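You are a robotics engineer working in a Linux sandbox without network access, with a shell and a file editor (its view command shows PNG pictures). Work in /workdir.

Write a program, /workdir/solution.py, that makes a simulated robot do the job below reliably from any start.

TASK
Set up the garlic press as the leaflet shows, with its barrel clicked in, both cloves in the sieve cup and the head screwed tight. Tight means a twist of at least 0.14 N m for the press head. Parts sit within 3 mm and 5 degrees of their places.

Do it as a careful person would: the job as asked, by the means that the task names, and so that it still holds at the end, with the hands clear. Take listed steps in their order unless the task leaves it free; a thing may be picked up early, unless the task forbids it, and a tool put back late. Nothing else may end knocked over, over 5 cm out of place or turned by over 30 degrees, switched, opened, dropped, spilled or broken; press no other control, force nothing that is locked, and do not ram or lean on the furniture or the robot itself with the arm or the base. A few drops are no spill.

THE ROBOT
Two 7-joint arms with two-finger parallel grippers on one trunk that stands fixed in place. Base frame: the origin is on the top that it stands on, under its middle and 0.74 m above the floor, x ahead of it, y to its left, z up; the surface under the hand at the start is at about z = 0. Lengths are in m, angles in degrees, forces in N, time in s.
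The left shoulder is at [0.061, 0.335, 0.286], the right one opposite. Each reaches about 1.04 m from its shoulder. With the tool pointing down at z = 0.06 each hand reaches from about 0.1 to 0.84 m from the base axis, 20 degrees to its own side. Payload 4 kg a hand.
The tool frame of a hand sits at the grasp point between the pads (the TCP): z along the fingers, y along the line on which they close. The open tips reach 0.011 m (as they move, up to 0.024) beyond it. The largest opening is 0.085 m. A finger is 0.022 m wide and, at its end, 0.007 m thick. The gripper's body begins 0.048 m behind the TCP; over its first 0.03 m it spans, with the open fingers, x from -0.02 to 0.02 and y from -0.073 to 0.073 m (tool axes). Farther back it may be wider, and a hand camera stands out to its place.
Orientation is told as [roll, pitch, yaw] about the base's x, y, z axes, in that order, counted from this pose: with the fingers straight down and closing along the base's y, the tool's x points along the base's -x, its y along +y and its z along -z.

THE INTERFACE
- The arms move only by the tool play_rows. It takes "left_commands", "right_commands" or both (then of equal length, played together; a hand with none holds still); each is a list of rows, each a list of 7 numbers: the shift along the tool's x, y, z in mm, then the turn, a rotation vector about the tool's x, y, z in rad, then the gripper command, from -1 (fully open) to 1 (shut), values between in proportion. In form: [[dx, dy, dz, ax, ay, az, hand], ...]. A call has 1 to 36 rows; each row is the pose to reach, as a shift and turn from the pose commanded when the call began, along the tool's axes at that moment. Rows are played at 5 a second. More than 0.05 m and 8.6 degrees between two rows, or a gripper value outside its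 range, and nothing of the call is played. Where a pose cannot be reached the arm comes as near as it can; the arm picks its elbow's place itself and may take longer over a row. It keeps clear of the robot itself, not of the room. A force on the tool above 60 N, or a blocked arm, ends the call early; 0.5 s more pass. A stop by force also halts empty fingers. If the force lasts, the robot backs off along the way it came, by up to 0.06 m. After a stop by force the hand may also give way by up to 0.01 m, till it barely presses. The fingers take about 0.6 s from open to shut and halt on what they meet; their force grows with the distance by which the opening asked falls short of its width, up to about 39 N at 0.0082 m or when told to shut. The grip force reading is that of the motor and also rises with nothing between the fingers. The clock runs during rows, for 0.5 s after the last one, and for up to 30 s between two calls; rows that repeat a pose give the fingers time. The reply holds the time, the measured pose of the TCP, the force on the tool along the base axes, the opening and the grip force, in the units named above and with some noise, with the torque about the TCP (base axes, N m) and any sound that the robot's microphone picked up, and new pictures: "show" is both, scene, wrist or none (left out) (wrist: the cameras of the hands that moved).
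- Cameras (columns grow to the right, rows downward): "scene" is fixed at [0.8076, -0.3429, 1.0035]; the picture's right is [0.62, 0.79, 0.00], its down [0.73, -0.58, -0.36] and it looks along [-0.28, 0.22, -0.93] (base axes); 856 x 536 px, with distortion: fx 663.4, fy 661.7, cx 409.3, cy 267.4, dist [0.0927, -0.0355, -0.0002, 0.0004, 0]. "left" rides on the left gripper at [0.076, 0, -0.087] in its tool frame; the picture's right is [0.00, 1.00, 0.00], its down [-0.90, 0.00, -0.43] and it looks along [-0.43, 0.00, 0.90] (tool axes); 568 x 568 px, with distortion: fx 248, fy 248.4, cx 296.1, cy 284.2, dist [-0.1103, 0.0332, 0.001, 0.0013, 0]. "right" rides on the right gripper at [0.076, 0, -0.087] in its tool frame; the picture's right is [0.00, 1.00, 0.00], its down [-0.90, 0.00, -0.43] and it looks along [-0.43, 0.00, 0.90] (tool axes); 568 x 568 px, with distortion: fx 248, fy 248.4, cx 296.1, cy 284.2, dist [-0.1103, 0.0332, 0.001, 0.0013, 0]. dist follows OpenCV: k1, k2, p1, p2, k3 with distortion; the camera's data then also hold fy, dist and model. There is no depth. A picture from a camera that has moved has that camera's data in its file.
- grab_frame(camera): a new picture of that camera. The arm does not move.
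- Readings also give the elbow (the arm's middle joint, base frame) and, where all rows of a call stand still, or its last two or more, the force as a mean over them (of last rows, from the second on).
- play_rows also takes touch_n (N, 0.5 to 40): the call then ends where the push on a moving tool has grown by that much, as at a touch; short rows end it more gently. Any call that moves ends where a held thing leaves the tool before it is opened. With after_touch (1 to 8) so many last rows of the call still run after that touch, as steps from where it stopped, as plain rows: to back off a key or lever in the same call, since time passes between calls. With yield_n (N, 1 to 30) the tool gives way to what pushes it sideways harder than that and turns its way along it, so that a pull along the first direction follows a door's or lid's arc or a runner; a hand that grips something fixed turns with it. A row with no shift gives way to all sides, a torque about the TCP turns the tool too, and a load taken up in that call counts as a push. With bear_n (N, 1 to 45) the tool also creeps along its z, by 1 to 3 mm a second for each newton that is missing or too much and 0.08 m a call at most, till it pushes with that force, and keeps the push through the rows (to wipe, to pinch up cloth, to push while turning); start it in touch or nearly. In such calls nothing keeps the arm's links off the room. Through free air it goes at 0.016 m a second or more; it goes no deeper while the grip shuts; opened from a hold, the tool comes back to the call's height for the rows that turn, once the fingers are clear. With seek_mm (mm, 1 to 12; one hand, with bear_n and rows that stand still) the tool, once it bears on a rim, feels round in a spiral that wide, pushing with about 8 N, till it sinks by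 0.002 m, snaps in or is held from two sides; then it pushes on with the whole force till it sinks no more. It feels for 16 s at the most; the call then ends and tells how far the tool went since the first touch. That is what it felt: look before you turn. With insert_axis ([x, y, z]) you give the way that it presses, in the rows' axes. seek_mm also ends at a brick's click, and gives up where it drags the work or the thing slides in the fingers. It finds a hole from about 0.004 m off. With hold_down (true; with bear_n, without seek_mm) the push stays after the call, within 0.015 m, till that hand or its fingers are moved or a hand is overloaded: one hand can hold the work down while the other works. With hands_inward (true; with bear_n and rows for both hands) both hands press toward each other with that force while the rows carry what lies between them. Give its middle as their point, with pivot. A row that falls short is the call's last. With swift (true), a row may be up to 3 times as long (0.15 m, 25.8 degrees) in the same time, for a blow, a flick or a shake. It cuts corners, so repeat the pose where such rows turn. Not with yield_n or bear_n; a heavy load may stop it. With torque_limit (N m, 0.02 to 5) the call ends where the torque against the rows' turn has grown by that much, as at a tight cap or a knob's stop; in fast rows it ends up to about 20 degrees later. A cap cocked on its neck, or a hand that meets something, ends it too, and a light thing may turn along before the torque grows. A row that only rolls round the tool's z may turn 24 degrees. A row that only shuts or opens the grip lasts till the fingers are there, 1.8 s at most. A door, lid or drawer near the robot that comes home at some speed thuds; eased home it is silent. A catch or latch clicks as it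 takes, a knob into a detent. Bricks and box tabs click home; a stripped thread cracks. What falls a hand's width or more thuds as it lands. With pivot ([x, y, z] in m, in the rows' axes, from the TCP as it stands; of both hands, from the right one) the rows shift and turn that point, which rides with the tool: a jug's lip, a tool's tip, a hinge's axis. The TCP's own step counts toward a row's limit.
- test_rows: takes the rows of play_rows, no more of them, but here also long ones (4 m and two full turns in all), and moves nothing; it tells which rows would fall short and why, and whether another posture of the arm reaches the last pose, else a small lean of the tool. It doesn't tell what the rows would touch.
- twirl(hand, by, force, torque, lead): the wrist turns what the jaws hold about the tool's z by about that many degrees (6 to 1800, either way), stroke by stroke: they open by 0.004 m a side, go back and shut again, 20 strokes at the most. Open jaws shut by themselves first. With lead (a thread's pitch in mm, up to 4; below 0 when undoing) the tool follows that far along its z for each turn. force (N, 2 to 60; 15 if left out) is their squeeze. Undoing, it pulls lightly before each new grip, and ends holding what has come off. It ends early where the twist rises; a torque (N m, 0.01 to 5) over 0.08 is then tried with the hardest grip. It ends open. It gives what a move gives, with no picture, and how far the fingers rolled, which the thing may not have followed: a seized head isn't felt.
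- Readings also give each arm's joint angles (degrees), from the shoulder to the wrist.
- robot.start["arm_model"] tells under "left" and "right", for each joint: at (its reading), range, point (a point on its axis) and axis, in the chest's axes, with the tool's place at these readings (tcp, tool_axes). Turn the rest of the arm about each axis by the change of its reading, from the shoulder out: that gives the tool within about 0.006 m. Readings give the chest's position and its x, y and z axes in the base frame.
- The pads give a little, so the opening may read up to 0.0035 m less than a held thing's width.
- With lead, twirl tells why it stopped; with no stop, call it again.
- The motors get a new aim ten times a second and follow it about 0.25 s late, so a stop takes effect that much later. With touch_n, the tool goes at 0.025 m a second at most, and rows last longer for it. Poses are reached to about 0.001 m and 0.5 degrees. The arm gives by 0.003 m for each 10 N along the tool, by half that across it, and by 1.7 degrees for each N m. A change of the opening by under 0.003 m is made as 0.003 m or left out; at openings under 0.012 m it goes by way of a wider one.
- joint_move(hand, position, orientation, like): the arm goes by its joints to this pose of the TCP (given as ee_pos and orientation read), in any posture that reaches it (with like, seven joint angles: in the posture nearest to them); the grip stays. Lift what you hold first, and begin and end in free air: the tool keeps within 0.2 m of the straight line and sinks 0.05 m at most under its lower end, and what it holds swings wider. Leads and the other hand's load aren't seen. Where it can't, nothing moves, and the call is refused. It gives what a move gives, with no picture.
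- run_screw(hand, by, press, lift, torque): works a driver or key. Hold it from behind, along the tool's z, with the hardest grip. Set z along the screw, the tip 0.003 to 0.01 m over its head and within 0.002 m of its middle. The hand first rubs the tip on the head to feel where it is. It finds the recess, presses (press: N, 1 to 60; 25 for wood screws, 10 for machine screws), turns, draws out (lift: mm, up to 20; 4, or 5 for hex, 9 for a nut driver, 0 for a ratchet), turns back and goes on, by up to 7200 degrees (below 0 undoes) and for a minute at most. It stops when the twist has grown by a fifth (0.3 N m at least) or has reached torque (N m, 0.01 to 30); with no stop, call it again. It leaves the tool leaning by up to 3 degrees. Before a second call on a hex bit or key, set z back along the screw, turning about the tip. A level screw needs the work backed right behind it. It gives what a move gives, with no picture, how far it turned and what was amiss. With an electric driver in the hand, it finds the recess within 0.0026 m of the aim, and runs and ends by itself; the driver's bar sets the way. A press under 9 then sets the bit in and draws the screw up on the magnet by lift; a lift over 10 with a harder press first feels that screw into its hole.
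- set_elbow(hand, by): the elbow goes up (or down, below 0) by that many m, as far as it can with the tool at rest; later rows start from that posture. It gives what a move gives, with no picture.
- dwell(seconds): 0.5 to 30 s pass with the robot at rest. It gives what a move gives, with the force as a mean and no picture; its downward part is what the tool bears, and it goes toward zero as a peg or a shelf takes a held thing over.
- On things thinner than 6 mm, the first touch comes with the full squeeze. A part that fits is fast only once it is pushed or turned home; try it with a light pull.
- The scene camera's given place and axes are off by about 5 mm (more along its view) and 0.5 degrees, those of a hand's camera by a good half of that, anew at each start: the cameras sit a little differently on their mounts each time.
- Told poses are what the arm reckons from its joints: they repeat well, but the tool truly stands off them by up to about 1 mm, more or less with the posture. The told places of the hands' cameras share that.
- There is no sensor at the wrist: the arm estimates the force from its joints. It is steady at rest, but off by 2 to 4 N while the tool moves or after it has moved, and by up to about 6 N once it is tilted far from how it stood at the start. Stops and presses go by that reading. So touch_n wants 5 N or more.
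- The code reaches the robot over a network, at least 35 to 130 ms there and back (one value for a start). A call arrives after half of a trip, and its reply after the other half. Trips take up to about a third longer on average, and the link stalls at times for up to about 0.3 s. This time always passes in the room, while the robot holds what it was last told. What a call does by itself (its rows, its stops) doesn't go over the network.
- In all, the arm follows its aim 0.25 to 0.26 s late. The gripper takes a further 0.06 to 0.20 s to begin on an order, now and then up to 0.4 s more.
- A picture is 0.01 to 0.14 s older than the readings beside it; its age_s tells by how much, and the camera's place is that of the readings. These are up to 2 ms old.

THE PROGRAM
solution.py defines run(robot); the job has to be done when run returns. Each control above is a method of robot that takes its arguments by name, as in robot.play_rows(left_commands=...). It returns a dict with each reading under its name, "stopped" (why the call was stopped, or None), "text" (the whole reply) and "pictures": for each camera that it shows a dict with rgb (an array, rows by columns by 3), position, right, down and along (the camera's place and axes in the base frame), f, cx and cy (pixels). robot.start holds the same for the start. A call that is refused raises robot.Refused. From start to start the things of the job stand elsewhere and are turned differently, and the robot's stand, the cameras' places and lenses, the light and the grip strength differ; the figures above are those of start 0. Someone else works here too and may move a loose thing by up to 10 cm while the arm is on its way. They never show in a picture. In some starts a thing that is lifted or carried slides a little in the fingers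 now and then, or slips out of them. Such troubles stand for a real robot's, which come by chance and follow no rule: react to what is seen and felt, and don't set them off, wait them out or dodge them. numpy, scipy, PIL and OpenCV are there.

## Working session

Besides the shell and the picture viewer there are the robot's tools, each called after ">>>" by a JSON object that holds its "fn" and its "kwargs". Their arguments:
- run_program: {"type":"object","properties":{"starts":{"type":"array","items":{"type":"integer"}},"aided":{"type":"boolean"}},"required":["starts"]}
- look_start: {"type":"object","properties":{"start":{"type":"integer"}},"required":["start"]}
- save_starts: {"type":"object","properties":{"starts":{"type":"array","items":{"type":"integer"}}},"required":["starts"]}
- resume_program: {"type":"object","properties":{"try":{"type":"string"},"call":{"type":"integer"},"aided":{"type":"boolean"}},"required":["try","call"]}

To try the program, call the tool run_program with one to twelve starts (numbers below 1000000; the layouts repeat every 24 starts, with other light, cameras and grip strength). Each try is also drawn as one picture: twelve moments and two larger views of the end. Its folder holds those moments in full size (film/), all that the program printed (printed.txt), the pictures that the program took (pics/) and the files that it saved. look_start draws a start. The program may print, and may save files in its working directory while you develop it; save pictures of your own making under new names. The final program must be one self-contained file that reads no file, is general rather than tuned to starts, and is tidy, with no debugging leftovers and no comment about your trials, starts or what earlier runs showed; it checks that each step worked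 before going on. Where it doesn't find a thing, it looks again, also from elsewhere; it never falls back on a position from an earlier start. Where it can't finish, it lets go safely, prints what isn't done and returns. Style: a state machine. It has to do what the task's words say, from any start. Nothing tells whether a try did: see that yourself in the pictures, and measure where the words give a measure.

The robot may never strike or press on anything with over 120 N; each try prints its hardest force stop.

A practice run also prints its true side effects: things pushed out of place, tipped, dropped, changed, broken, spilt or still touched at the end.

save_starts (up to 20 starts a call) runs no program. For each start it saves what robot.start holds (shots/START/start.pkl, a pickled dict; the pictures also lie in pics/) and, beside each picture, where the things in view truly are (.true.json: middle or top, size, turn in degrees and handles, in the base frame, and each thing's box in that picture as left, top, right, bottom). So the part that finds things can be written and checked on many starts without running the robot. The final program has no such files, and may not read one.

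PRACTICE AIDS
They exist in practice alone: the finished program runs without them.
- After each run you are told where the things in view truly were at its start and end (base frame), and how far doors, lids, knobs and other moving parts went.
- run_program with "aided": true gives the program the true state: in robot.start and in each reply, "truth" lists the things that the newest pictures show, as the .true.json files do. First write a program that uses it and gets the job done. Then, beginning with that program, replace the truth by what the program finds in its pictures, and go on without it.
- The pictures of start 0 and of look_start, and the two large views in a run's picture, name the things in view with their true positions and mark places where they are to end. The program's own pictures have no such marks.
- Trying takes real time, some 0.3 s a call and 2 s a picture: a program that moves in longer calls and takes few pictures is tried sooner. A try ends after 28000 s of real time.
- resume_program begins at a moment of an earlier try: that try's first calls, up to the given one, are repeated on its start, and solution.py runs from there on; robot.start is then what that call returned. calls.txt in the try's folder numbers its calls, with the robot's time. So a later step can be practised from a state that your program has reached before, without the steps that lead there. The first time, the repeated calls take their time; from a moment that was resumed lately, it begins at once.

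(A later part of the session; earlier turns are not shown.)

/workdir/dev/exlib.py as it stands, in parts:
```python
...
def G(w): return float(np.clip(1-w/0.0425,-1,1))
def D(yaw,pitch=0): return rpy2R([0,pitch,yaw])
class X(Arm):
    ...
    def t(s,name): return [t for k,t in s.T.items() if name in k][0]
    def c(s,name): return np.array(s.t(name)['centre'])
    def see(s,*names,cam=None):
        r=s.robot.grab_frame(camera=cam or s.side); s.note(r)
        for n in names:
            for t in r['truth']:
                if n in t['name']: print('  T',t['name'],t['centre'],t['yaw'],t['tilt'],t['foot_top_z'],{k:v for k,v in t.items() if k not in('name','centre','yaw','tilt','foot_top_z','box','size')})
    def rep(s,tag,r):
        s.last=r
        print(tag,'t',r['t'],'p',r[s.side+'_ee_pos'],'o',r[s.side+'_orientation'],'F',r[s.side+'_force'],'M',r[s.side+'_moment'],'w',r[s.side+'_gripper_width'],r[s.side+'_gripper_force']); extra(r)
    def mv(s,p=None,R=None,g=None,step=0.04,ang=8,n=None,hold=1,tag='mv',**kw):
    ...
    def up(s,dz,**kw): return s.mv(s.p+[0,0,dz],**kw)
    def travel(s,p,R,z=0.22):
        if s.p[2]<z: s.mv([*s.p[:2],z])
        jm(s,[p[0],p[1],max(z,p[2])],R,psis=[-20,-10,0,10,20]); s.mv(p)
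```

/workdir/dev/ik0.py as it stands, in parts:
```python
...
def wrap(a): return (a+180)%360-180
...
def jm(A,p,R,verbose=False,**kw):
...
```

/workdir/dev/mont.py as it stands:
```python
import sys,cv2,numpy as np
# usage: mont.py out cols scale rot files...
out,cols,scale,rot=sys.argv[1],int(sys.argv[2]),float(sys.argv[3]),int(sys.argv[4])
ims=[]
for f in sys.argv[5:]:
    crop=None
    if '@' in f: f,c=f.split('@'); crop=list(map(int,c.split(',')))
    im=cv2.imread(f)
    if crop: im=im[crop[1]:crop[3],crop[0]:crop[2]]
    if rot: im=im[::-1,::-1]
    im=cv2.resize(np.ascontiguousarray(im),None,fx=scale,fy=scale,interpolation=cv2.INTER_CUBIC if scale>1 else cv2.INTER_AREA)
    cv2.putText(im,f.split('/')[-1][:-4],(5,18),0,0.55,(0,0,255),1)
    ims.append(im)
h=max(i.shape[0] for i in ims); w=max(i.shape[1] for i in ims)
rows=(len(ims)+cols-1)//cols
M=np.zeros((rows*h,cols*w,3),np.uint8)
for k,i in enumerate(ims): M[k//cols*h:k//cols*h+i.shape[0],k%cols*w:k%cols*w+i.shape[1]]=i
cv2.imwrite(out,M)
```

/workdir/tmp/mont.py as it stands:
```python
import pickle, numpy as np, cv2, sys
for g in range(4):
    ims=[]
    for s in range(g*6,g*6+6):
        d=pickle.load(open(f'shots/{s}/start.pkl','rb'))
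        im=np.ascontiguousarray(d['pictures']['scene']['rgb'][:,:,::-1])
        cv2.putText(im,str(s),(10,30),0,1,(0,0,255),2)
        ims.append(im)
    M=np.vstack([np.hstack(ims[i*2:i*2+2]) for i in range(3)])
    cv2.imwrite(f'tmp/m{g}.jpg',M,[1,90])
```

>>> {"fn": "resume_program", "kwargs": {"try": "runs/007_start15", "call": 106, "aided": true}}

```text
start 15: the program ran to its end; ended at 241 s after 93 calls; force stops 0; side effects: none; picture: runs/010_start15/film.png
truly, at the start (base frame, m): press stand middle [0.431, -0.162, 0.044], turned -96.0 degrees; steel catch cup middle [0.557, -0.065, 0.016], turned -16.0 degrees; press yoke middle [0.696, -0.074, 0.005], turned -162.0 degrees; steel sieve cup middle [0.633, -0.18, 0.022], turned -102.0 degrees; plump garlic clove middle [0.262, -0.108, 0.011], turned -1.0 degrees; plump garlic clove middle [0.3, -0.104, 0.011], turned 15.0 degrees; brass barrel middle [0.77, -0.311, 0.029], turned 179.0 degrees; press head middle [0.719, -0.214, 0.027], turned 65.0 degrees; white saucer middle [0.282, -0.106, 0.008], turned 6.0 degrees; leaflet middle [0.588, 0.213, 0.133], turned -5.0 degrees
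truly, at the end (base frame, m): 
 0.22 ] [  0.   0. -90.] err [ 0.3  0.2 -0.2] 0.2 dq [-1. -0. -1.  0.  0. -0. -0.] q [ 24.  18.  -0. 101.  -0.  60.  66.] dt 1.6 None
  T plump garlic clove [0.423, -0.166, 0.07] 23.0 32 [0.057, 0.082] {}
  T plump garlic clove [0.43, -0.163, 0.142] 1.0 9 [0.133, 0.151] {}
in t 185.0 p [0.4298, -0.1624, 0.1252] o [0.0, 0.0, -90.1] F [0.4, -0.4, 3.7] M [-0.06, 0.11, -0.14] w 0.012 27.0
  T plump garlic clove [0.423, -0.166, 0.07] 23.0 32 [0.057, 0.082] {}
  T plump garlic clove [0.43, -0.163, 0.107] 1.0 9 [0.099, 0.116] {}
open t 186.8 p [0.43, -0.1622, 0.1257] o [0.0, 0.4, -90.0] F [0.4, 0.2, 4.0] M [0.13, 0.24, -0.17] w 0.0188 0.1
  T plump garlic clove [0.423, -0.166, 0.07] 23.0 32 [0.058, 0.082] {}
  T plump garlic clove [0.43, -0.163, 0.106] 2.0 31 [0.095, 0.117] {}
  T plump garlic clove [0.422, -0.166, 0.117] 23.0 32 [0.105, 0.129] {}
  T plump garlic clove [0.429, -0.163, 0.154] 3.0 30 [0.143, 0.164] {}
   >> heard: thud
  T press head [0.719, -0.214, 0.027] 65.0 90 [0.0, 0.054] {}
jm [ 0.702 -0.2    0.22 ] [  0.  35. 141.] err [ 0.1 -0.2 -0.2] 0.3 dq [ 1.  0.  2. -0. -2. -0.  2.] q [ 26.  41.  -0.  74.  39.  55. -85.] dt 8.2 None
  T press head [0.719, -0.214, 0.027] 65.0 90 [0.0, 0.054] {}
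at t 205.9 p [0.7371, -0.2284, 0.0331] o [0.0, 35.1, 141.0] F [-0.7, -1.4, 3.2] M [0.25, 0.23, -0.02] w 0.0851 0.0
  T press head [0.719, -0.214, 0.027] 65.0 90 [0.0, 0.054] {}
grip t 208.0 p [0.7373, -0.2285, 0.0336] o [0.2, 35.2, 141.0] F [0.1, -1.4, 2.4] M [0.2, 0.13, -0.14] w 0.0543 37.6
  T press head [0.72, -0.212, 0.027] 42.0 90 [0.0, 0.054] {}
  T press head [0.72, -0.212, 0.107] 25.0 90 [0.079, 0.134] {}
jm [ 0.594 -0.202  0.22 ] [  0. -55.  20.] err [-0.   0.  -0.6] 0.2 dq [ 0. -1.  1.  1.  0.  0.  0.] q [  27.   23.   24.  131. -146.   33.  -28.] dt 11.0 None
  T press head [0.61, -0.199, 0.088] -161.0 11 [0.047, 0.129] {}
down t 224.9 p [0.5999, -0.2013, 0.0629] o [2.0, -56.6, 18.3] F [0.6, -0.4, 0.9] M [-0.23, 0.32, -0.5] w 0.054 36.1
   >> stopped in row 3 (right hand): touch
  T press head [0.613, -0.199, 0.086] -162.0 14 [0.044, 0.128] {}
open t 226.4 p [0.5999, -0.201, 0.0637] o [2.0, -56.5, 18.3] F [0.5, 0.8, 2.0] M [-0.3, 0.26, -0.63] w 0.0851 0.0
   >> right hand out of reach, approached as far as the arm can: row 3 (row 3: joint 4 at its end (1 is at the shoulder); short by 0.007 m and 0.0 degrees)
jm [ 0.613 -0.199  0.22 ] [   0.    0. -160.] err [0.2 0.8 0.1] 0.3 dq [-0.  0. -0. -1. -0.  1.  0.] q [13. 39. -0. 66. -0. 75.  7.] dt 9.1 None
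```

```bash
cd /workdir; cat runs/010_start15/printed.txt | cut -c1-170 | head -48
```

```text
  T press stand [0.431, -0.162, 0.044] -96.0 0 [0.0, 0.088] {}
jm [ 0.633 -0.18   0.22 ] [  0.   0. 180.] err [-0.3 -0.1 -0.4] 0.2 dq [ 0. -0.  1.  0. -1.  0.  1.] q [ 15.  43.   0.  59.  -0.  78. -15.] dt 0.8 None
grip t 125.3 p [0.6331, -0.1797, 0.054] o [-0.1, -0.1, -179.8] F [-1.9, -1.3, 1.5] M [-0.05, -0.23, -0.22] w 0.0395 23.1
  T steel sieve cup [0.633, -0.179, 0.052] -99.0 0 [0.03, 0.074] {}
jm [ 0.43  -0.162  0.22 ] [  0.   0. 180.] err [0.2 0.2 0.1] 0.2 dq [-1.  0. -1. -0.  0.  0.  0.] q [ 24.  18.  -0. 101.  -0.  60. -24.] dt 2.6 None
  T steel sieve cup [0.43, -0.162, 0.148] -99.0 0 [0.126, 0.17] {}
  T steel sieve cup [0.43, -0.162, 0.148] -99.0 0 [0.126, 0.17] {}
down t 136.6 p [0.4304, -0.1617, 0.1385] o [0.0, -0.1, -179.8] F [-0.8, 0.4, 3.3] M [-0.08, -0.02, -0.13] w 0.0395 22.9
   >> stopped in row 11 (right hand): touch
  T steel sieve cup [0.43, -0.162, 0.106] -99.0 0 [0.084, 0.128] {}
open t 139.1 p [0.4306, -0.1615, 0.1403] o [0.0, -0.1, -179.8] F [0.1, 0.1, 1.0] M [-0.04, 0.12, -0.25] w 0.0599 0.1
  T steel sieve cup [0.43, -0.162, 0.083] -100.0 0 [0.061, 0.105] {}
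  T steel sieve cup [0.43, -0.162, 0.083] -100.0 0 [0.061, 0.105] {}
  T brass barrel [0.43, -0.162, 0.087] -155.0 0 [0.058, 0.116] {}
jm [ 0.262 -0.108  0.22 ] [  0.   0. -91.] err [-0.6 -0.2  0.1] 0.2 dq [-2.  0. -2. -0.  0.  0. -0.] q [ 48.   5.  -0. 119.  -0.  56.  41.] dt 4.2 None
  T plump garlic clove [0.262, -0.108, 0.011] -1.0 9 [0.003, 0.02] {}
  T plump garlic clove [0.3, -0.104, 0.011] 15.0 9 [0.003, 0.02] {}
at t 152.5 p [0.2617, -0.1078, 0.0313] o [0.0, -0.2, -91.1] F [-0.2, 1.2, 6.6] M [-0.17, -0.07, -0.21] w 0.026 0.1
grip0.0133 t 154.1 p [0.2618, -0.1078, 0.0307] o [-0.1, -0.2, -91.1] F [-0.6, 1.1, 3.8] M [-0.15, -0.09, -0.15] w 0.0143 3.1
  T plump garlic clove [0.262, -0.108, 0.011] -1.0 9 [0.003, 0.02] {}
  T plump garlic clove [0.3, -0.104, 0.011] 15.0 9 [0.003, 0.02] {}
  T plump garlic clove [0.262, -0.108, 0.062] -1.0 9 [0.053, 0.071] {}
  T plump garlic clove [0.3, -0.104, 0.011] 15.0 9 [0.003, 0.02] {}
jm [ 0.43  -0.162  0.22 ] [  0.   0. -90.] err [ 0.7 -0.5 -0.3] 0.2 dq [-0.  0.  0. -0.  0.  0.  0.] q [ 24.  18.  -0. 101.  -0.  60.  66.] dt 2.0 None
  T plump garlic clove [0.43, -0.162, 0.143] 0.0 12 [0.133, 0.152] {}
  T plump garlic clove [0.3, -0.104, 0.011] 15.0 9 [0.003, 0.02] {}
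in t 162.9 p [0.4305, -0.1619, 0.1291] o [-0.1, -0.1, -90.0] F [-1.0, -0.7, 4.2] M [0.18, -0.08, -0.07] w 0.0143 1.5
   >> stopped in row 2 (right hand): touch
  T plump garlic clove [0.43, -0.162, 0.112] 0.0 12 [0.103, 0.121] {}
  T plump garlic clove [0.3, -0.104, 0.011] 15.0 9 [0.003, 0.02] {}
open t 164.2 p [0.4304, -0.1619, 0.1294] o [-0.1, -0.1, -90.0] F [-1.4, -1.0, 4.4] M [0.2, -0.01, -0.07] w 0.0207 0.1
  T plump garlic clove [0.43, -0.162, 0.113] 0.0 11 [0.104, 0.122] {}
  T plump garlic clove [0.3, -0.104, 0.011] 15.0 9 [0.003, 0.02] {}
  T plump garlic clove [0.423, -0.166, 0.07] 23.0 32 [0.057, 0.082] {}
  T plump garlic clove [0.3, -0.104, 0.011] 15.0 9 [0.003, 0.02] {}
jm [ 0.3   -0.104  0.22 ] [  0.   0. -75.] err [-0.6  0.  -0.3] 0.2 dq [-3. -0. -3.  0.  0. -0. -0.] q [ 43.   9.  -0. 114.  -0.  57.  62.] dt 1.8 None
  T plump garlic clove [0.423, -0.166, 0.07] 23.0 32 [0.057, 0.082] {}
  T plump garlic clove [0.3, -0.104, 0.011] 15.0 9 [0.003, 0.02] {}
at t 175.4 p [0.3, -0.1039, 0.0309] o [0.0, 0.1, -74.9] F [-1.7, -1.8, 3.0] M [0.34, -0.14, 0.04] w 0.0255 0.1
grip0.004 t 176.8 p [0.2999, -0.104, 0.0309] o [0.0, 0.1, -74.9] F [-1.5, -1.8, 3.3] M [0.35, -0.17, 0.05] w 0.012 29.2
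  T plump garlic clove [0.423, -0.166, 0.07] 23.0 32 [0.057, 0.082] {}
  T plump garlic clove [0.3, -0.104, 0.011] 15.0 9 [0.003, 0.02] {}
  T plump garlic clove [0.423, -0.166, 0.07] 23.0 32 [0.057, 0.082] {}
  T plump garlic clove [0.3, -0.104, 0.062] 15.0 9 [0.053, 0.07] {}
jm [ 0.43  -0.162  0.22 ] [  0.   0. -90.] err [ 0.3  0.2 -0.2] 0.2 dq [-1. -0. -1.  0.  0. -0. -0.] q [ 24.  18.  -0. 101.  -0.  60.  66.] dt 1.6 None
  T plump garlic clove [0.423, -0.166, 0.07] 23.0 32 [0.057, 0.082] {}
  T plump garlic clove [0.43, -0.163, 0.142] 1.0 9 [0.133, 0.151] {}
in t 185.0 p [0.4298, -0.1624, 0.1252] o [0.0, 0.0, -90.1] F [0.4, -0.4, 3.7] M [-0.06, 0.11, -0.14] w 0.012 27.0
```

View /workdir/runs/010_start15/film.png

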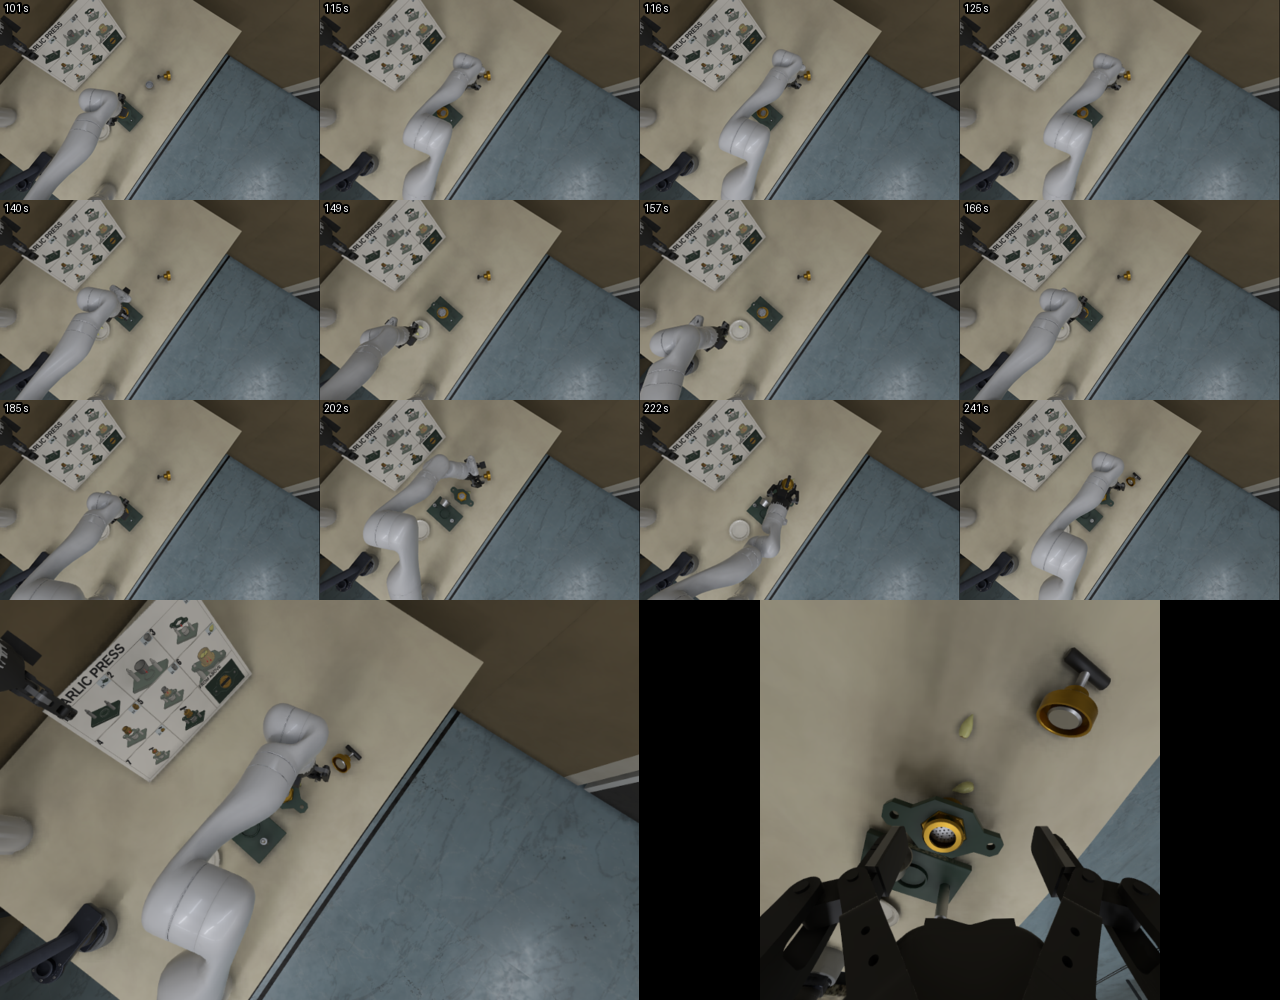

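```bash
cd /workdir
awk '$2>136 && $2<146' runs/010_start15/calls.txt
cat > dev/ex8.py <<'E'
def near(y,ref,per=180): return ref+(y-ref+per/2)%per-per/2
def run(robot):
    A=X(robot,'right'); A.see('stand',cam='scene'); S=A.c('barrel')
    A.mv(g=G(0.06)); A.see('head',cam='scene'); c=A.c('head'); y=143; h=np.array([np.cos(np.radians(y)),np.sin(np.radians(y)),0])
    o=c-h*0.035; al=np.radians(60); zt=-(h*np.cos(al)+np.array([0,0,np.sin(al)])); yt=np.cross([0,0,1],h); xt=np.cross(yt,zt)
    if xt@h<0: xt,yt=-xt,-yt
    R=np.array([xt,yt,zt]).T; p=o+h*0.0165-zt*0.0237+xt*0.011+[0,0,-0.003]
    A.travel(p-zt*0.08,R); A.see('head'); A.mv(p,touch_n=8,tag='at'); A.see('head'); A.mv(g=1,tag='grip'); A.see('head'); A.up(0.06,n=3); A.see('head')
    Rh=np.array([[0,0,1.],np.cross(h,[0,0,1.]),h]).T; Ho=o+[0,0,0.06]
    Rg=Rh.T@A.R; pg=Rh.T@(A.p-Ho)
    Rn=Rot.from_euler('z',180,degrees=True).as_matrix(); spot=np.array([0.72,-0.32,0.0])
    A.travel(spot+Rn@pg+[0,0,0.04],Rn@Rg,z=0.15); A.see('head'); A.up(-0.05,touch_n=8,step=0.005,tag='down'); A.see('head'); A.mv(g=G(0.05),tag='open'); A.mv(A.p-A.R[:,2]*0.06); A.see('head')
    A.mv(g=-1);c=A.c('head'); A.travel([*c[:2],0.12],D(180),z=0.16); A.see('head'); A.mv([*c[:2],0.0255],touch_n=8,tag='at'); A.see('head'); A.mv(g=1,tag='grip'); A.see('head'); A.up(0.04,n=3); A.see('head')
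    A.mv([*A.p[:2],0.15]); A.mv([0.6,-0.25,0.17]); A.mv([*S[:2],0.16],D(300)); A.see('head','barrel'); d=A.c('barrel')-A.c('head'); d[2]=0; A.mv(A.p+d); A.see('head')
    A.up(-0.04,touch_n=8,step=0.004,tag='down'); A.see('head')
E
cat dev/base0.py dev/ik0.py dev/exlib.py dev/ex8.py > solution.py
```

```text
124 136.6 s play_rows
125 136.7 s grab_frame
126 137.7 s play_rows
127 139.1 s play_rows
128 139.2 s grab_frame
129 140.4 s play_rows
130 140.6 s grab_frame
131 140.7 s grab_frame
132 142.2 s play_rows
133 143.2 s play_rows
```

>>> {"fn": "resume_program", "kwargs": {"try": "runs/010_start15", "call": 131, "aided": true}}

```text
start 15: the program ran to its end; ended at 208 s after 41 calls; force stops 0; side effects: press head is still touched; picture: runs/011_start15/film.png
truly, at the start (base frame, m): press stand middle [0.431, -0.162, 0.044], turned -96.0 degrees; steel catch cup middle [0.557, -0.065, 0.016], turned -16.0 degrees; press yoke middle [0.696, -0.074, 0.005], turned -162.0 degrees; steel sieve cup middle [0.633, -0.18, 0.022], turned -102.0 degrees; plump garlic clove middle [0.262, -0.108, 0.011], turned -1.0 degrees; plump garlic clove middle [0.3, -0.104, 0.011], turned 15.0 degrees; brass barrel middle [0.77, -0.311, 0.029], turned 179.0 degrees; press head middle [0.719, -0.214, 0.027], turned 65.0 degrees; white saucer middle [0.282, -0.106, 0.008], turned 6.0 degrees; leaflet middle [0.588, 0.213, 0.133], turned -5.0 degrees
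truly, at the end (base frame, m): press stand middle [0.431, -0.162, 0.044], turned -96.0 degrees; steel catch cup middle [0.431, -0.162, 0.031], turned -16.0 degrees; press yoke middle [0.43, -0.162, 0.075], turned -96.0 degrees; steel sieve cup middle [0.43, -0.162, 0.083], turned -100.0 degrees; plump garlic clove middle [0.262, -0.108, 0.011], turned -1.0 degrees; plump garlic clove middle [0.3, -0.104, 0.011], turned 15.0 degrees; brass barrel middle [0.43, -0.162, 0.087], turned -155.0 degrees; press head middle [0.43, -0.162, 0.144], turned -55.0 degrees; white saucer middle [0.282, -0.106, 0.008], turned 6.0 degrees; leaflet middle [0.588, 0.213, 0.133], turned -5.0 degrees
  T press stand [0.431, -0.162, 0.044] -96.0 0 [0.0, 0.088] {}
  T press head [0.719, -0.214, 0.027] 65.0 90 [0.0, 0.054] {}
jm [ 0.685 -0.188  0.22 ] [  0. -30. -37.] err [0.1 0.4 0.1] 0.2 dq [-0. -0. -0. -0.  0.  0. -0.] q [ 25.  39.  -0.  74.  32.  56. 102.] dt 7.1 None
  T press head [0.719, -0.214, 0.027] 65.0 90 [0.0, 0.054] {}
at t 155.8 p [0.7169, -0.2122, 0.0391] o [0.2, -29.9, -37.1] F [-1.5, -1.2, 3.3] M [0.1, 0.08, -0.2] w 0.0599 0.2
  T press head [0.719, -0.214, 0.027] 65.0 90 [0.0, 0.054] {}
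grip t 157.5 p [0.7168, -0.2117, 0.04] o [0.5, -30.0, -37.2] F [0.9, -0.2, 6.0] M [0.15, 0.06, -0.19] w 0.0263 37.9
  T press head [0.721, -0.214, 0.027] 47.0 90 [-0.001, 0.055] {}
  T press head [0.721, -0.215, 0.085] 47.0 90 [0.057, 0.114] {}
jm [ 0.708 -0.32   0.15 ] [  0.  60. 180.] err [ 0.5 -0.1 -0.6] 0.3 dq [-1.  0. -1. -0. -1.  0.  1.] q [  2.  41.  -0. 120.  -2. -41.   1.] dt 10.4 None
  T press head [0.721, -0.32, 0.073] -175.0 1 [0.038, 0.109] {}
down t 174.8 p [0.7084, -0.3204, 0.0395] o [0.0, 60.0, 180.0] F [-0.2, 0.4, 3.7] M [-0.03, 0.52, -0.41] w 0.0255 37.4
   >> stopped in row 10 (right hand): touch
  T press head [0.722, -0.32, 0.035] -175.0 0 [0.0, 0.07] {}
open t 176.3 p [0.7078, -0.3196, 0.0396] o [0.1, 60.1, -180.0] F [0.1, -0.3, 3.7] M [0.06, 0.56, -0.41] w 0.0501 0.0
  T press head [0.721, -0.32, 0.035] -175.0 0 [0.0, 0.07] {}
jm [ 0.721 -0.32   0.16 ] [  0.   0. 180.] err [-0.4 -0.2  0. ] 0.3 dq [-0. -0.  0.  1. -0. -0.  1.] q [ 1. 56. -0. 43. -0. 81. -1.] dt 7.2 None
  T press head [0.721, -0.32, 0.035] -175.0 0 [0.0, 0.07] {}
at t 193.7 p [0.7211, -0.3201, 0.0254] o [-0.2, 0.2, -179.7] F [-0.3, -1.1, 3.4] M [0.01, 0.2, -0.12] w 0.0848 0.0
  T press head [0.721, -0.32, 0.035] -175.0 0 [0.0, 0.07] {}
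grip t 195.7 p [0.721, -0.32, 0.0255] o [0.0, -0.2, 179.9] F [0.0, -1.1, 1.1] M [0.14, -0.05, -0.08] w 0.0535 37.9
  T press head [0.721, -0.32, 0.035] -175.0 0 [0.0, 0.07] {}
  T press head [0.721, -0.32, 0.075] -175.0 0 [0.04, 0.11] {}
  T press head [0.43, -0.162, 0.169] -55.0 0 [0.134, 0.204] {}
  T brass barrel [0.43, -0.162, 0.087] -155.0 0 [0.058, 0.116] {}
  T press head [0.43, -0.162, 0.169] -55.0 0 [0.134, 0.204] {}
down t 208.2 p [0.4302, -0.1625, 0.1348] o [0.1, 0.1, -60.2] F [-0.4, -2.3, 0.0] M [0.07, -0.18, -0.15] w 0.0535 37.1
   >> stopped in row 9 (right hand): touch
  T press head [0.43, -0.162, 0.144] -55.0 0 [0.109, 0.179] {}
```

```bash
cd /workdir; ls runs/011_start15/pics | grep png | tail -18 | tr '\n' ' '; tail -3 runs/011_start15/calls.txt; python dev/mont.py tmp/m.png 4 1.1 0 $(ls runs/011_start15/pics/*right.png | tail -12 | sed 's/$/@104,120,488,504/')
```

```text
158_scene.png 159_scene.png 161_scene.png 166_right.png 168_right.png 170_right.png 173_right.png 178_right.png 180_right.png 183_right.png 189_right.png 192_right.png 194_right.png 196_right.png 201_right.png 203_right.png 205_right.png 170 205.7 s grab_frame
171 208.2 s play_rows
172 208.3 s grab_frame
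```

View /workdir/tmp/m.png

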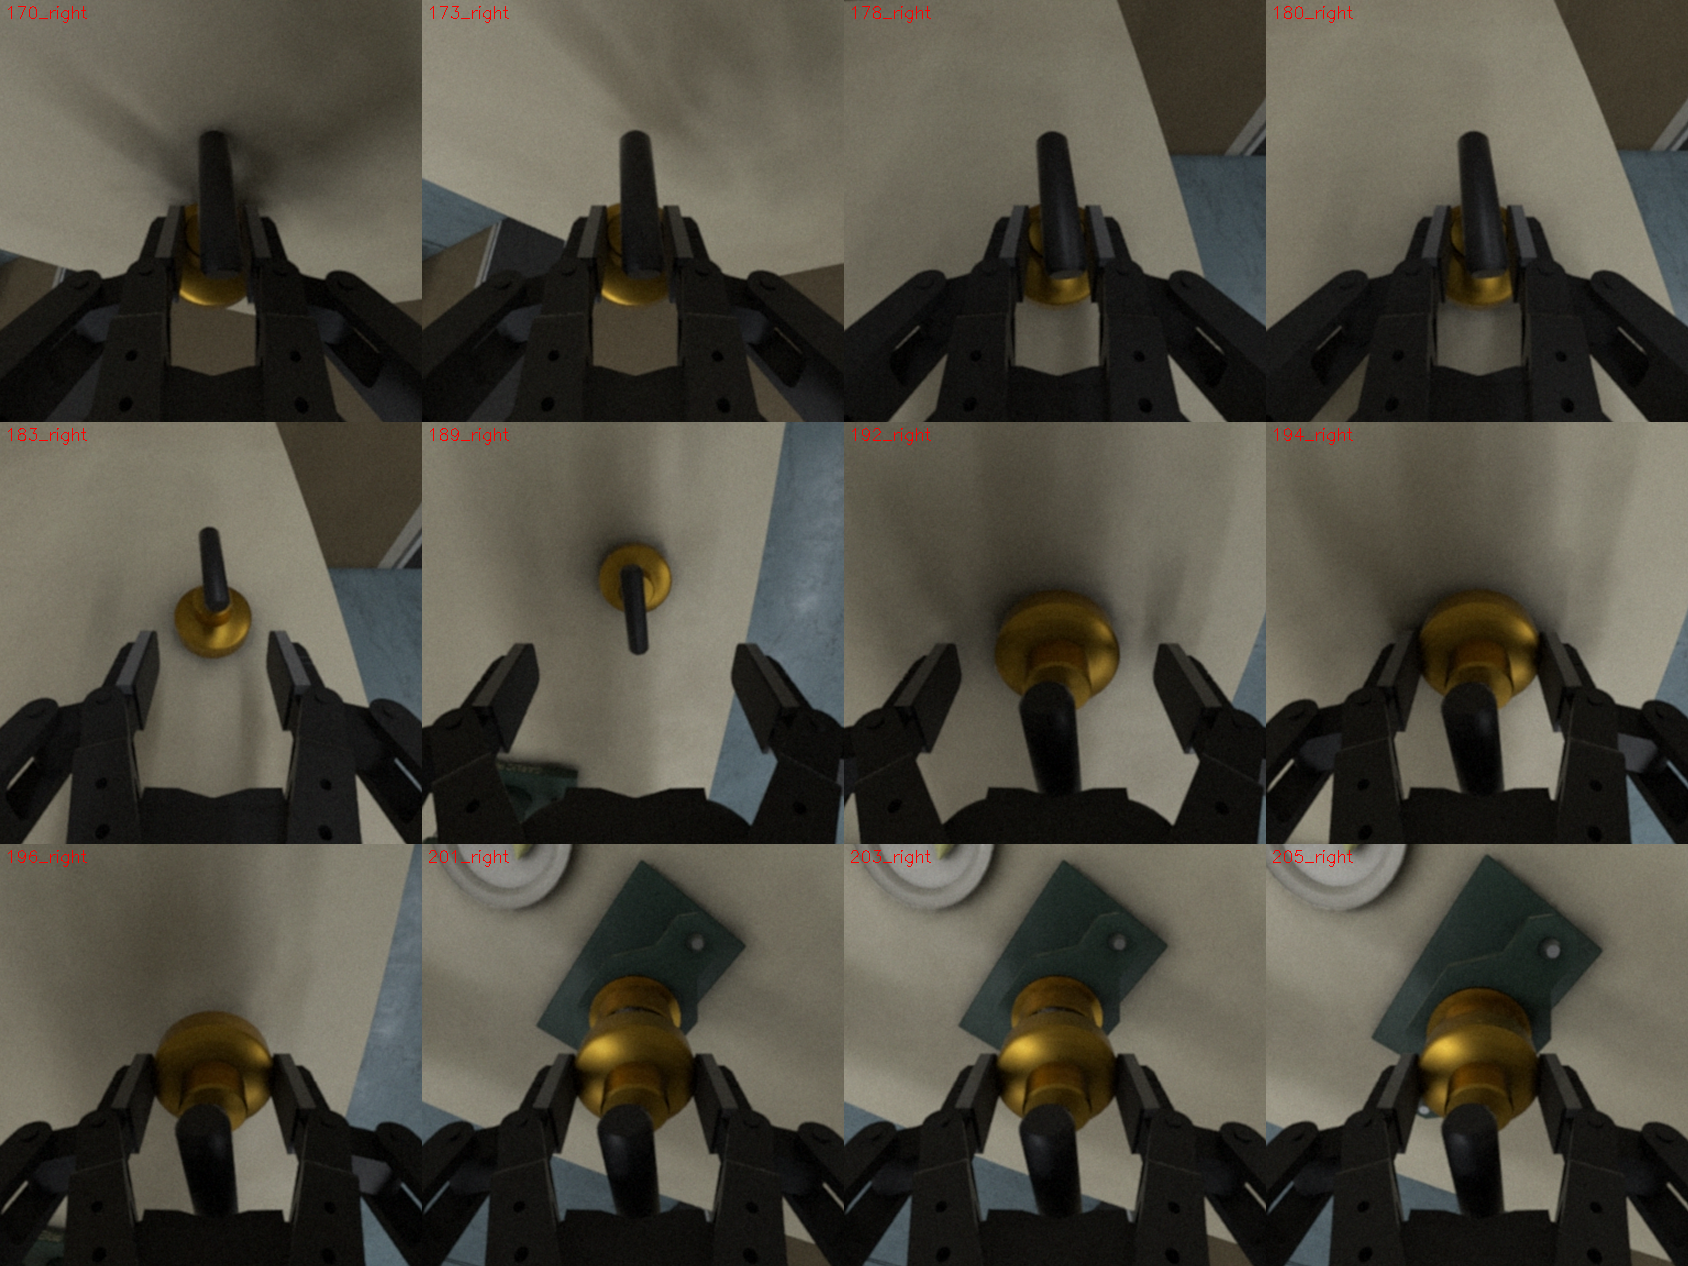

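```bash
cd /workdir
cat > dev/ex9.py <<'E'
def run(robot):
    A=X(robot,'right'); A.g=1
    def spin(deg,**kw):
        return A.mv(R=A.R@Rot.from_euler('z',deg,degrees=True).as_matrix(),**kw)
    for stroke in range(4):
        for k in range(4):
            r=spin(45,bear_n=5,torque_limit=0.2,ang=8,tag='turn'); A.see('head')
            if r['stopped']: break
        if r['stopped']: break
        A.mv(g=-1); z=A.p[2]; A.up(0.012); spin(-90,ang=20); spin(-90,ang=20); A.up(-0.012); A.mv(g=1,tag='regrip'); A.see('head')
    A.rep('dwell',robot.dwell(seconds=1)); A.see('head','barrel','stand')
    for k in range(4):
        r=spin(3,ang=1,tag='more',hold=3); A.see('head')
E
cat dev/base0.py dev/ik0.py dev/exlib.py dev/ex9.py > solution.py
```

```text
(no output)
```

>>> {"fn": "resume_program", "kwargs": {"try": "runs/011_start15", "call": 172, "aided": true}}

```text
start 15: the program ran to its end; ended at 215 s after 18 calls; force stops 0; side effects: none; picture: runs/012_start15/film.png
truly, at the start (base frame, m): press stand middle [0.431, -0.162, 0.044], turned -96.0 degrees; steel catch cup middle [0.557, -0.065, 0.016], turned -16.0 degrees; press yoke middle [0.696, -0.074, 0.005], turned -162.0 degrees; steel sieve cup middle [0.633, -0.18, 0.022], turned -102.0 degrees; plump garlic clove middle [0.262, -0.108, 0.011], turned -1.0 degrees; plump garlic clove middle [0.3, -0.104, 0.011], turned 15.0 degrees; brass barrel middle [0.77, -0.311, 0.029], turned 179.0 degrees; press head middle [0.719, -0.214, 0.027], turned 65.0 degrees; white saucer middle [0.282, -0.106, 0.008], turned 6.0 degrees; leaflet middle [0.588, 0.213, 0.133], turned -5.0 degrees
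truly, at the end (base frame, m): press stand middle [0.431, -0.162, 0.044], turned -96.0 degrees; steel catch cup middle [0.431, -0.162, 0.031], turned -16.0 degrees; press yoke middle [0.43, -0.162, 0.075], turned -96.0 degrees; steel sieve cup middle [0.43, -0.162, 0.083], turned -100.0 degrees; plump garlic clove middle [0.262, -0.108, 0.011], turned -1.0 degrees; plump garlic clove middle [0.3, -0.104, 0.011], turned 15.0 degrees; brass barrel middle [0.43, -0.162, 0.087], turned -155.0 degrees; press head middle [0.885, -0.319, 0.035], turned 38.0 degrees; white saucer middle [0.282, -0.106, 0.008], turned 6.0 degrees; leaflet middle [0.588, 0.213, 0.133], turned -5.0 degrees
turn t 199.4 p [0.4301, -0.1616, 0.1159] o [-0.2, 0.0, -104.9] F [-0.8, 0.3, 1.2] M [-0.12, -0.3, -0.09] w 0.0 28.3
  T press head [0.885, -0.319, 0.035] 38.0 0 [0.0, 0.07] {}
turn t 201.6 p [0.4298, -0.1618, 0.1102] o [0.0, 0.1, -149.9] F [-1.0, -2.0, 1.5] M [0.18, -0.14, -0.13] w 0.0 27.9
  T press head [0.885, -0.319, 0.035] 38.0 0 [0.0, 0.07] {}
turn t 203.7 p [0.4295, -0.1624, 0.104] o [-0.1, -0.1, 164.7] F [-1.9, -0.5, 3.0] M [0.22, -0.19, -0.36] w 0.0 28.6
  T press head [0.885, -0.319, 0.035] 38.0 0 [0.0, 0.07] {}
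turn t 205.1 p [0.4301, -0.1617, 0.1035] o [-0.3, 0.0, 151.4] F [-1.0, -0.8, 0.7] M [0.13, -0.07, -0.2] w 0.0 28.2
   >> stopped in row 3 (right hand): the torque grew by the amount asked
  T press head [0.885, -0.319, 0.035] 38.0 0 [0.0, 0.07] {}
dwell t 206.9 p [0.4302, -0.1619, 0.1036] o [-0.3, 0.0, 151.4] F [-0.9, -0.7, 0.6] M [0.11, -0.04, -0.2] w 0.0 28.0
  T press head [0.885, -0.319, 0.035] 38.0 0 [0.0, 0.07] {}
  T brass barrel [0.43, -0.162, 0.087] -155.0 0 [0.058, 0.116] {}
  T press stand [0.431, -0.162, 0.044] -96.0 0 [0.0, 0.088] {}
more t 208.8 p [0.4303, -0.1622, 0.1035] o [-0.2, 0.0, 148.3] F [-1.3, 0.4, 1.5] M [-0.18, -0.17, -0.32] w 0.0 28.2
  T press head [0.885, -0.319, 0.035] 38.0 0 [0.0, 0.07] {}
more t 211.0 p [0.4304, -0.162, 0.1035] o [-0.3, 0.0, 145.4] F [0.2, -0.6, 2.6] M [-0.06, 0.08, -0.42] w 0.0 28.1
  T press head [0.885, -0.319, 0.035] 38.0 0 [0.0, 0.07] {}
more t 213.1 p [0.4304, -0.1619, 0.1035] o [-0.3, 0.0, 142.0] F [-0.1, -1.2, 2.5] M [0.02, 0.09, -0.25] w 0.0 28.1
  T press head [0.885, -0.319, 0.035] 38.0 0 [0.0, 0.07] {}
more t 215.3 p [0.4305, -0.162, 0.1036] o [-0.3, 0.0, 139.2] F [-0.9, 0.0, 2.9] M [-0.06, -0.09, -0.26] w 0.0 28.3
  T press head [0.885, -0.319, 0.035] 38.0 0 [0.0, 0.07] {}
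```

View /workdir/runs/012_start15/film.png

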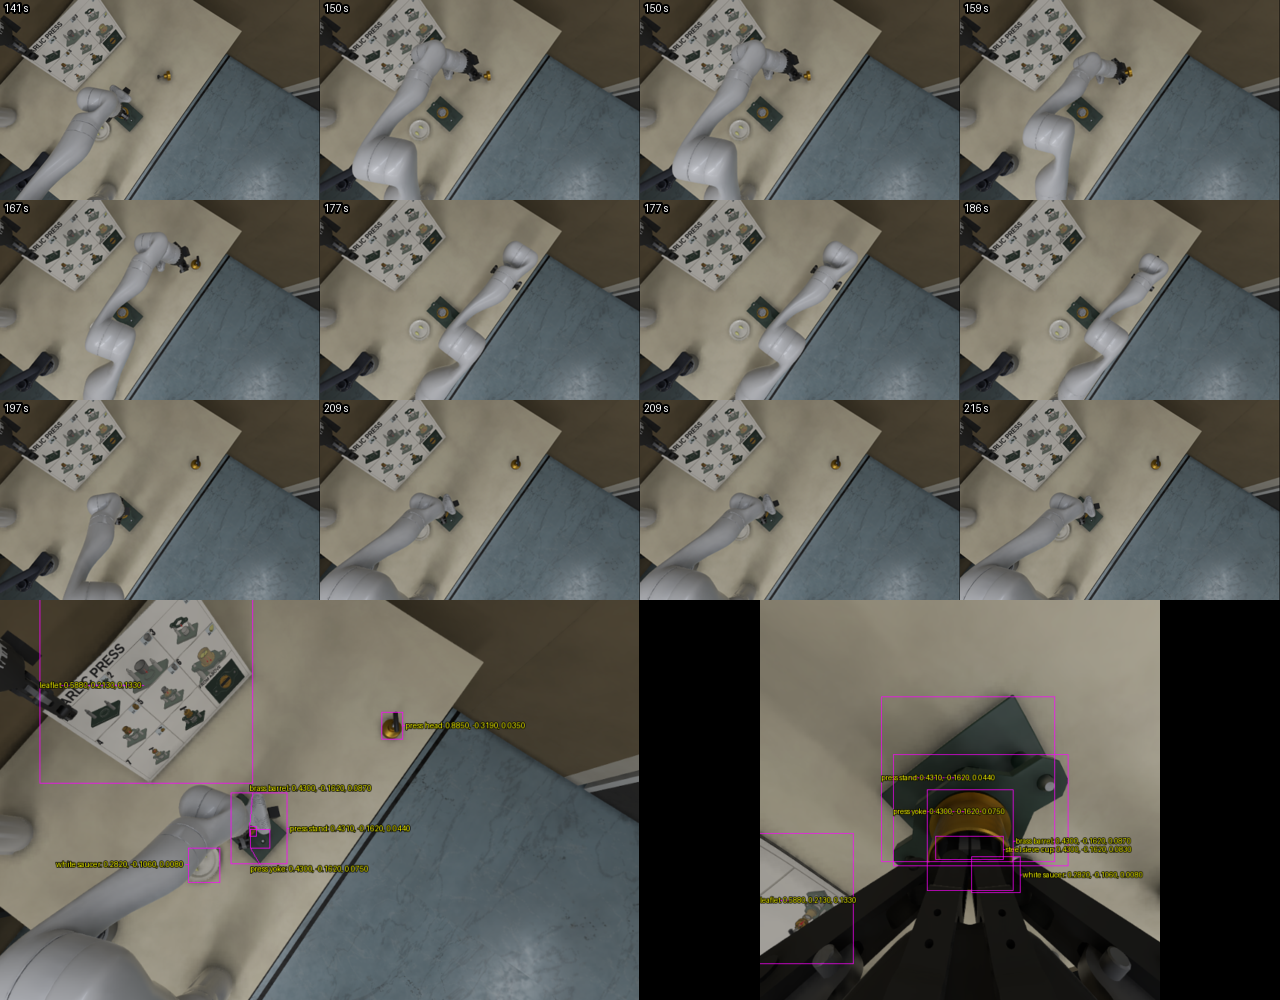

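```bash
cd /workdir; paste <(sed -n 128,173p runs/011_start15/calls.txt) <(sed -n 128,173p runs/012_start15/calls.txt); ls runs/012_start15/pics | grep png | tail -40 | tr '\n' ' '
```

```text
128 139.2 s grab_frame	128 139.2 s grab_frame
129 140.4 s play_rows	129 140.4 s play_rows
130 140.6 s grab_frame	130 140.6 s grab_frame
131 140.7 s grab_frame	131 140.7 s grab_frame
132 140.9 s grab_frame	132 140.9 s grab_frame
133 141.9 s play_rows	133 141.9 s play_rows
134 142.0 s grab_frame	134 142.0 s grab_frame
135 143.1 s play_rows	135 143.1 s play_rows
136 150.2 s joint_move	136 150.2 s joint_move
137 151.6 s play_rows	137 151.6 s play_rows
138 151.8 s grab_frame	138 151.8 s grab_frame
139 155.8 s play_rows	139 155.8 s play_rows
140 155.9 s grab_frame	140 155.9 s grab_frame
141 157.5 s play_rows	141 157.5 s play_rows
142 157.7 s grab_frame	142 157.7 s grab_frame
143 159.1 s play_rows	143 159.1 s play_rows
144 159.2 s grab_frame	144 159.2 s grab_frame
145 160.4 s play_rows	145 160.4 s play_rows
146 170.8 s joint_move	146 160.6 s joint_move
147 172.0 s play_rows	147 161.8 s play_rows
148 172.1 s grab_frame	148 161.9 s grab_frame
149 174.8 s play_rows	149 164.7 s play_rows
150 174.9 s grab_frame	150 164.8 s grab_frame
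151 176.3 s play_rows	151 166.3 s play_rows
152 177.6 s play_rows	152 167.5 s play_rows
153 177.7 s grab_frame	153 167.6 s grab_frame
154 179.1 s play_rows	154 169.0 s play_rows
155 180.5 s play_rows	155 170.4 s play_rows
156 187.7 s joint_move	156 176.5 s joint_move
157 188.9 s play_rows	157 177.8 s play_rows
158 189.1 s grab_frame	158 177.9 s grab_frame
159 193.7 s play_rows	159 182.5 s play_rows
160 193.8 s grab_frame	160 182.6 s grab_frame
161 195.7 s play_rows	161 184.2 s play_rows
162 195.8 s grab_frame	162 184.3 s grab_frame
163 197.3 s play_rows	163 185.8 s play_rows
164 197.4 s grab_frame	164 185.9 s grab_frame
165 198.8 s play_rows	165 187.3 s play_rows
166 200.4 s play_rows	166 189.0 s play_rows
167 204.5 s play_rows	167 193.0 s play_rows
168 204.6 s grab_frame	168 193.1 s grab_frame
169 205.6 s play_rows	169 194.1 s play_rows
170 205.7 s grab_frame	170 194.2 s grab_frame
171 208.2 s play_rows	171 197.3 s play_rows
172 208.3 s grab_frame	172 197.4 s grab_frame
	173 199.4 s play_rows
207_right.png 209_right.png 211_right.png 213_right.png 215_right.png 217_right.png 220_right.png 222_right.png 224_right.png 226_right.png 
```

```bash
cd /workdir
python - <<'E'
s=open('dev/exlib.py').read()
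s=s.replace("jm(s,[p[0],p[1],max(z,p[2])],R,psis=[-20,-10,0,10,20]); s.mv(p)","assert any(jm(s,[p[0],p[1],max(z,p[2])],R,psis=[-20,-10,0,10,20]) for _ in range(3)); s.mv(p)")
open('dev/exlib.py','w').write(s)
open('dev/ex8b.py','w').write(open('dev/ex8.py').read()+open('dev/ex9.py').read().split('A.g=1\n')[1])
E
cat dev/base0.py dev/ik0.py dev/exlib.py dev/ex8b.py > solution.py
```

```text
(no output)
```

>>> {"fn": "resume_program", "kwargs": {"try": "runs/010_start15", "call": 131, "aided": true}}

```text
start 15: the program ran to its end; ended at 223 s after 58 calls; force stops 0; side effects: press head is still touched; picture: runs/013_start15/film.png
truly, at the start (base frame, m): press stand middle [0.431, -0.162, 0.044], turned -96.0 degrees; steel catch cup middle [0.557, -0.065, 0.016], turned -16.0 degrees; press yoke middle [0.696, -0.074, 0.005], turned -162.0 degrees; steel sieve cup middle [0.633, -0.18, 0.022], turned -102.0 degrees; plump garlic clove middle [0.262, -0.108, 0.011], turned -1.0 degrees; plump garlic clove middle [0.3, -0.104, 0.011], turned 15.0 degrees; brass barrel middle [0.77, -0.311, 0.029], turned 179.0 degrees; press head middle [0.719, -0.214, 0.027], turned 65.0 degrees; white saucer middle [0.282, -0.106, 0.008], turned 6.0 degrees; leaflet middle [0.588, 0.213, 0.133], turned -5.0 degrees
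truly, at the end (base frame, m): press stand middle [0.431, -0.162, 0.044], turned -96.0 degrees; steel catch cup middle [0.431, -0.162, 0.031], turned -16.0 degrees; press yoke middle [0.43, -0.162, 0.075], turned -96.0 degrees; steel sieve cup middle [0.43, -0.162, 0.083], turned -100.0 degrees; plump garlic clove middle [0.262, -0.108, 0.011], turned -1.0 degrees; plump garlic clove middle [0.3, -0.104, 0.011], turned 15.0 degrees; brass barrel middle [0.43, -0.162, 0.087], turned -155.0 degrees; press head middle [0.43, -0.162, 0.143], turned 167.0 degrees; white saucer middle [0.282, -0.106, 0.008], turned 6.0 degrees; leaflet middle [0.588, 0.213, 0.133], turned -5.0 degrees
7] {}
at t 192.7 p [0.721, -0.32, 0.0254] o [-0.1, 0.1, 179.9] F [0.1, -0.1, 1.6] M [-0.08, 0.16, -0.08] w 0.0851 0.1
  T press head [0.721, -0.32, 0.035] -174.0 0 [0.0, 0.07] {}
grip t 194.2 p [0.7211, -0.3195, 0.0256] o [-0.1, 0.1, 179.9] F [-0.2, -0.9, 1.4] M [0.05, 0.02, -0.08] w 0.0535 37.6
  T press head [0.721, -0.32, 0.035] -174.0 0 [0.0, 0.07] {}
  T press head [0.721, -0.32, 0.074] -174.0 0 [0.039, 0.109] {}
  T press head [0.43, -0.162, 0.169] -54.0 0 [0.134, 0.204] {}
  T brass barrel [0.43, -0.162, 0.087] -155.0 0 [0.058, 0.116] {}
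  T press head [0.43, -0.162, 0.169] -54.0 0 [0.134, 0.204] {}
down t 206.7 p [0.4305, -0.1624, 0.1352] o [-0.1, 0.0, -60.2] F [-1.1, 0.4, 1.5] M [-0.13, -0.08, -0.04] w 0.0535 38.1
   >> stopped in row 9 (right hand): touch
  T press head [0.43, -0.163, 0.144] -55.0 0 [0.109, 0.179] {}
turn t 208.8 p [0.4306, -0.1619, 0.1349] o [-0.1, 0.0, -105.1] F [0.8, -2.3, 2.3] M [0.2, 0.08, -0.05] w 0.0535 38.0
  T press head [0.43, -0.162, 0.144] -99.0 0 [0.109, 0.179] {}
turn t 211.0 p [0.4308, -0.1621, 0.1347] o [-0.1, 0.0, -150.0] F [-2.1, 0.6, 1.2] M [-0.15, -0.35, -0.19] w 0.0535 37.0
  T press head [0.43, -0.162, 0.144] -144.0 0 [0.109, 0.178] {}
turn t 213.0 p [0.4307, -0.1624, 0.1344] o [-0.1, 0.0, 172.9] F [-0.1, 1.0, -1.5] M [-0.21, -0.03, -0.04] w 0.0535 37.7
   >> stopped in row 6 (right hand): the torque grew by the amount asked
  T press head [0.43, -0.162, 0.143] 179.0 0 [0.109, 0.178] {}
dwell t 214.7 p [0.4307, -0.1624, 0.1344] o [-0.1, 0.0, 172.9] F [-0.5, 1.1, -1.7] M [-0.26, -0.02, -0.07] w 0.0535 38.2
  T press head [0.43, -0.162, 0.143] 179.0 0 [0.109, 0.178] {}
  T brass barrel [0.43, -0.162, 0.087] -155.0 0 [0.058, 0.116] {}
  T press stand [0.431, -0.162, 0.044] -96.0 0 [0.0, 0.088] {}
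more t 216.9 p [0.4307, -0.1624, 0.1344] o [-0.1, 0.0, 170.1] F [-0.8, 1.0, -2.0] M [-0.3, -0.02, 0.04] w 0.0535 37.5
  T press head [0.43, -0.162, 0.143] 176.0 0 [0.109, 0.178] {}
more t 219.0 p [0.4307, -0.1624, 0.1344] o [-0.1, 0.0, 167.0] F [0.7, 0.9, -2.6] M [-0.35, 0.08, -0.05] w 0.0535 37.7
  T press head [0.43, -0.162, 0.143] 173.0 0 [0.109, 0.178] {}
more t 221.0 p [0.4307, -0.1625, 0.1343] o [-0.1, 0.0, 163.9] F [-1.5, 1.5, -2.2] M [-0.35, -0.17, -0.16] w 0.0535 37.3
  T press head [0.43, -0.162, 0.143] 170.0 0 [0.109, 0.178] {}
more t 223.1 p [0.4307, -0.1625, 0.1343] o [-0.1, 0.0, 161.1] F [-1.0, 1.3, -2.2] M [-0.52, -0.08, -0.13] w 0.0535 37.2
  T press head [0.43, -0.162, 0.143] 167.0 0 [0.109, 0.178] {}
```

```bash
cd /workdir
awk '$2>205 && $2<210' runs/013_start15/calls.txt
cat > dev/ex9.py <<'E'
def run(robot):
    A=X(robot,'right'); A.g=1
    print(A.last['right_gripper_width'])
    if A.last['right_gripper_width']<0.05: return
    def spin(deg,**kw):
        return A.mv(R=A.R@Rot.from_euler('z',deg,degrees=True).as_matrix(),**kw)
    tot=0; lag=0
    for stroke in range(7):
        A.see(); y0=A.t('head')['yaw']-A.last['right_orientation'][2]
        for k in range(12):
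            r=A.mv(A.p-[0,0,0.002*15/360],A.R@Rot.from_euler('z',15,degrees=True).as_matrix(),ang=8); tot+=15
            A.see(); lag=wrap(A.t('head')['yaw']-r['right_orientation'][2]-y0)
            print(tot,'z %.4f'%r['right_ee_pos'][2],'Fz',r['right_force'][2],'Mz',r['right_moment'][2],'lag %.0f'%lag,A.t('head')['foot_top_z'][0],A.t('barrel')['yaw'],A.t('stand')['yaw'])
            if lag>30: return
        A.mv(g=-1); A.up(0.012); spin(-90,ang=20); spin(-90,ang=20); A.up(-0.012); A.mv(g=1)
E
cat dev/base0.py dev/ik0.py dev/exlib.py dev/ex9.py > solution.py
```

```text
171 206.7 s play_rows
172 206.8 s grab_frame
173 208.8 s play_rows
174 208.9 s grab_frame
```

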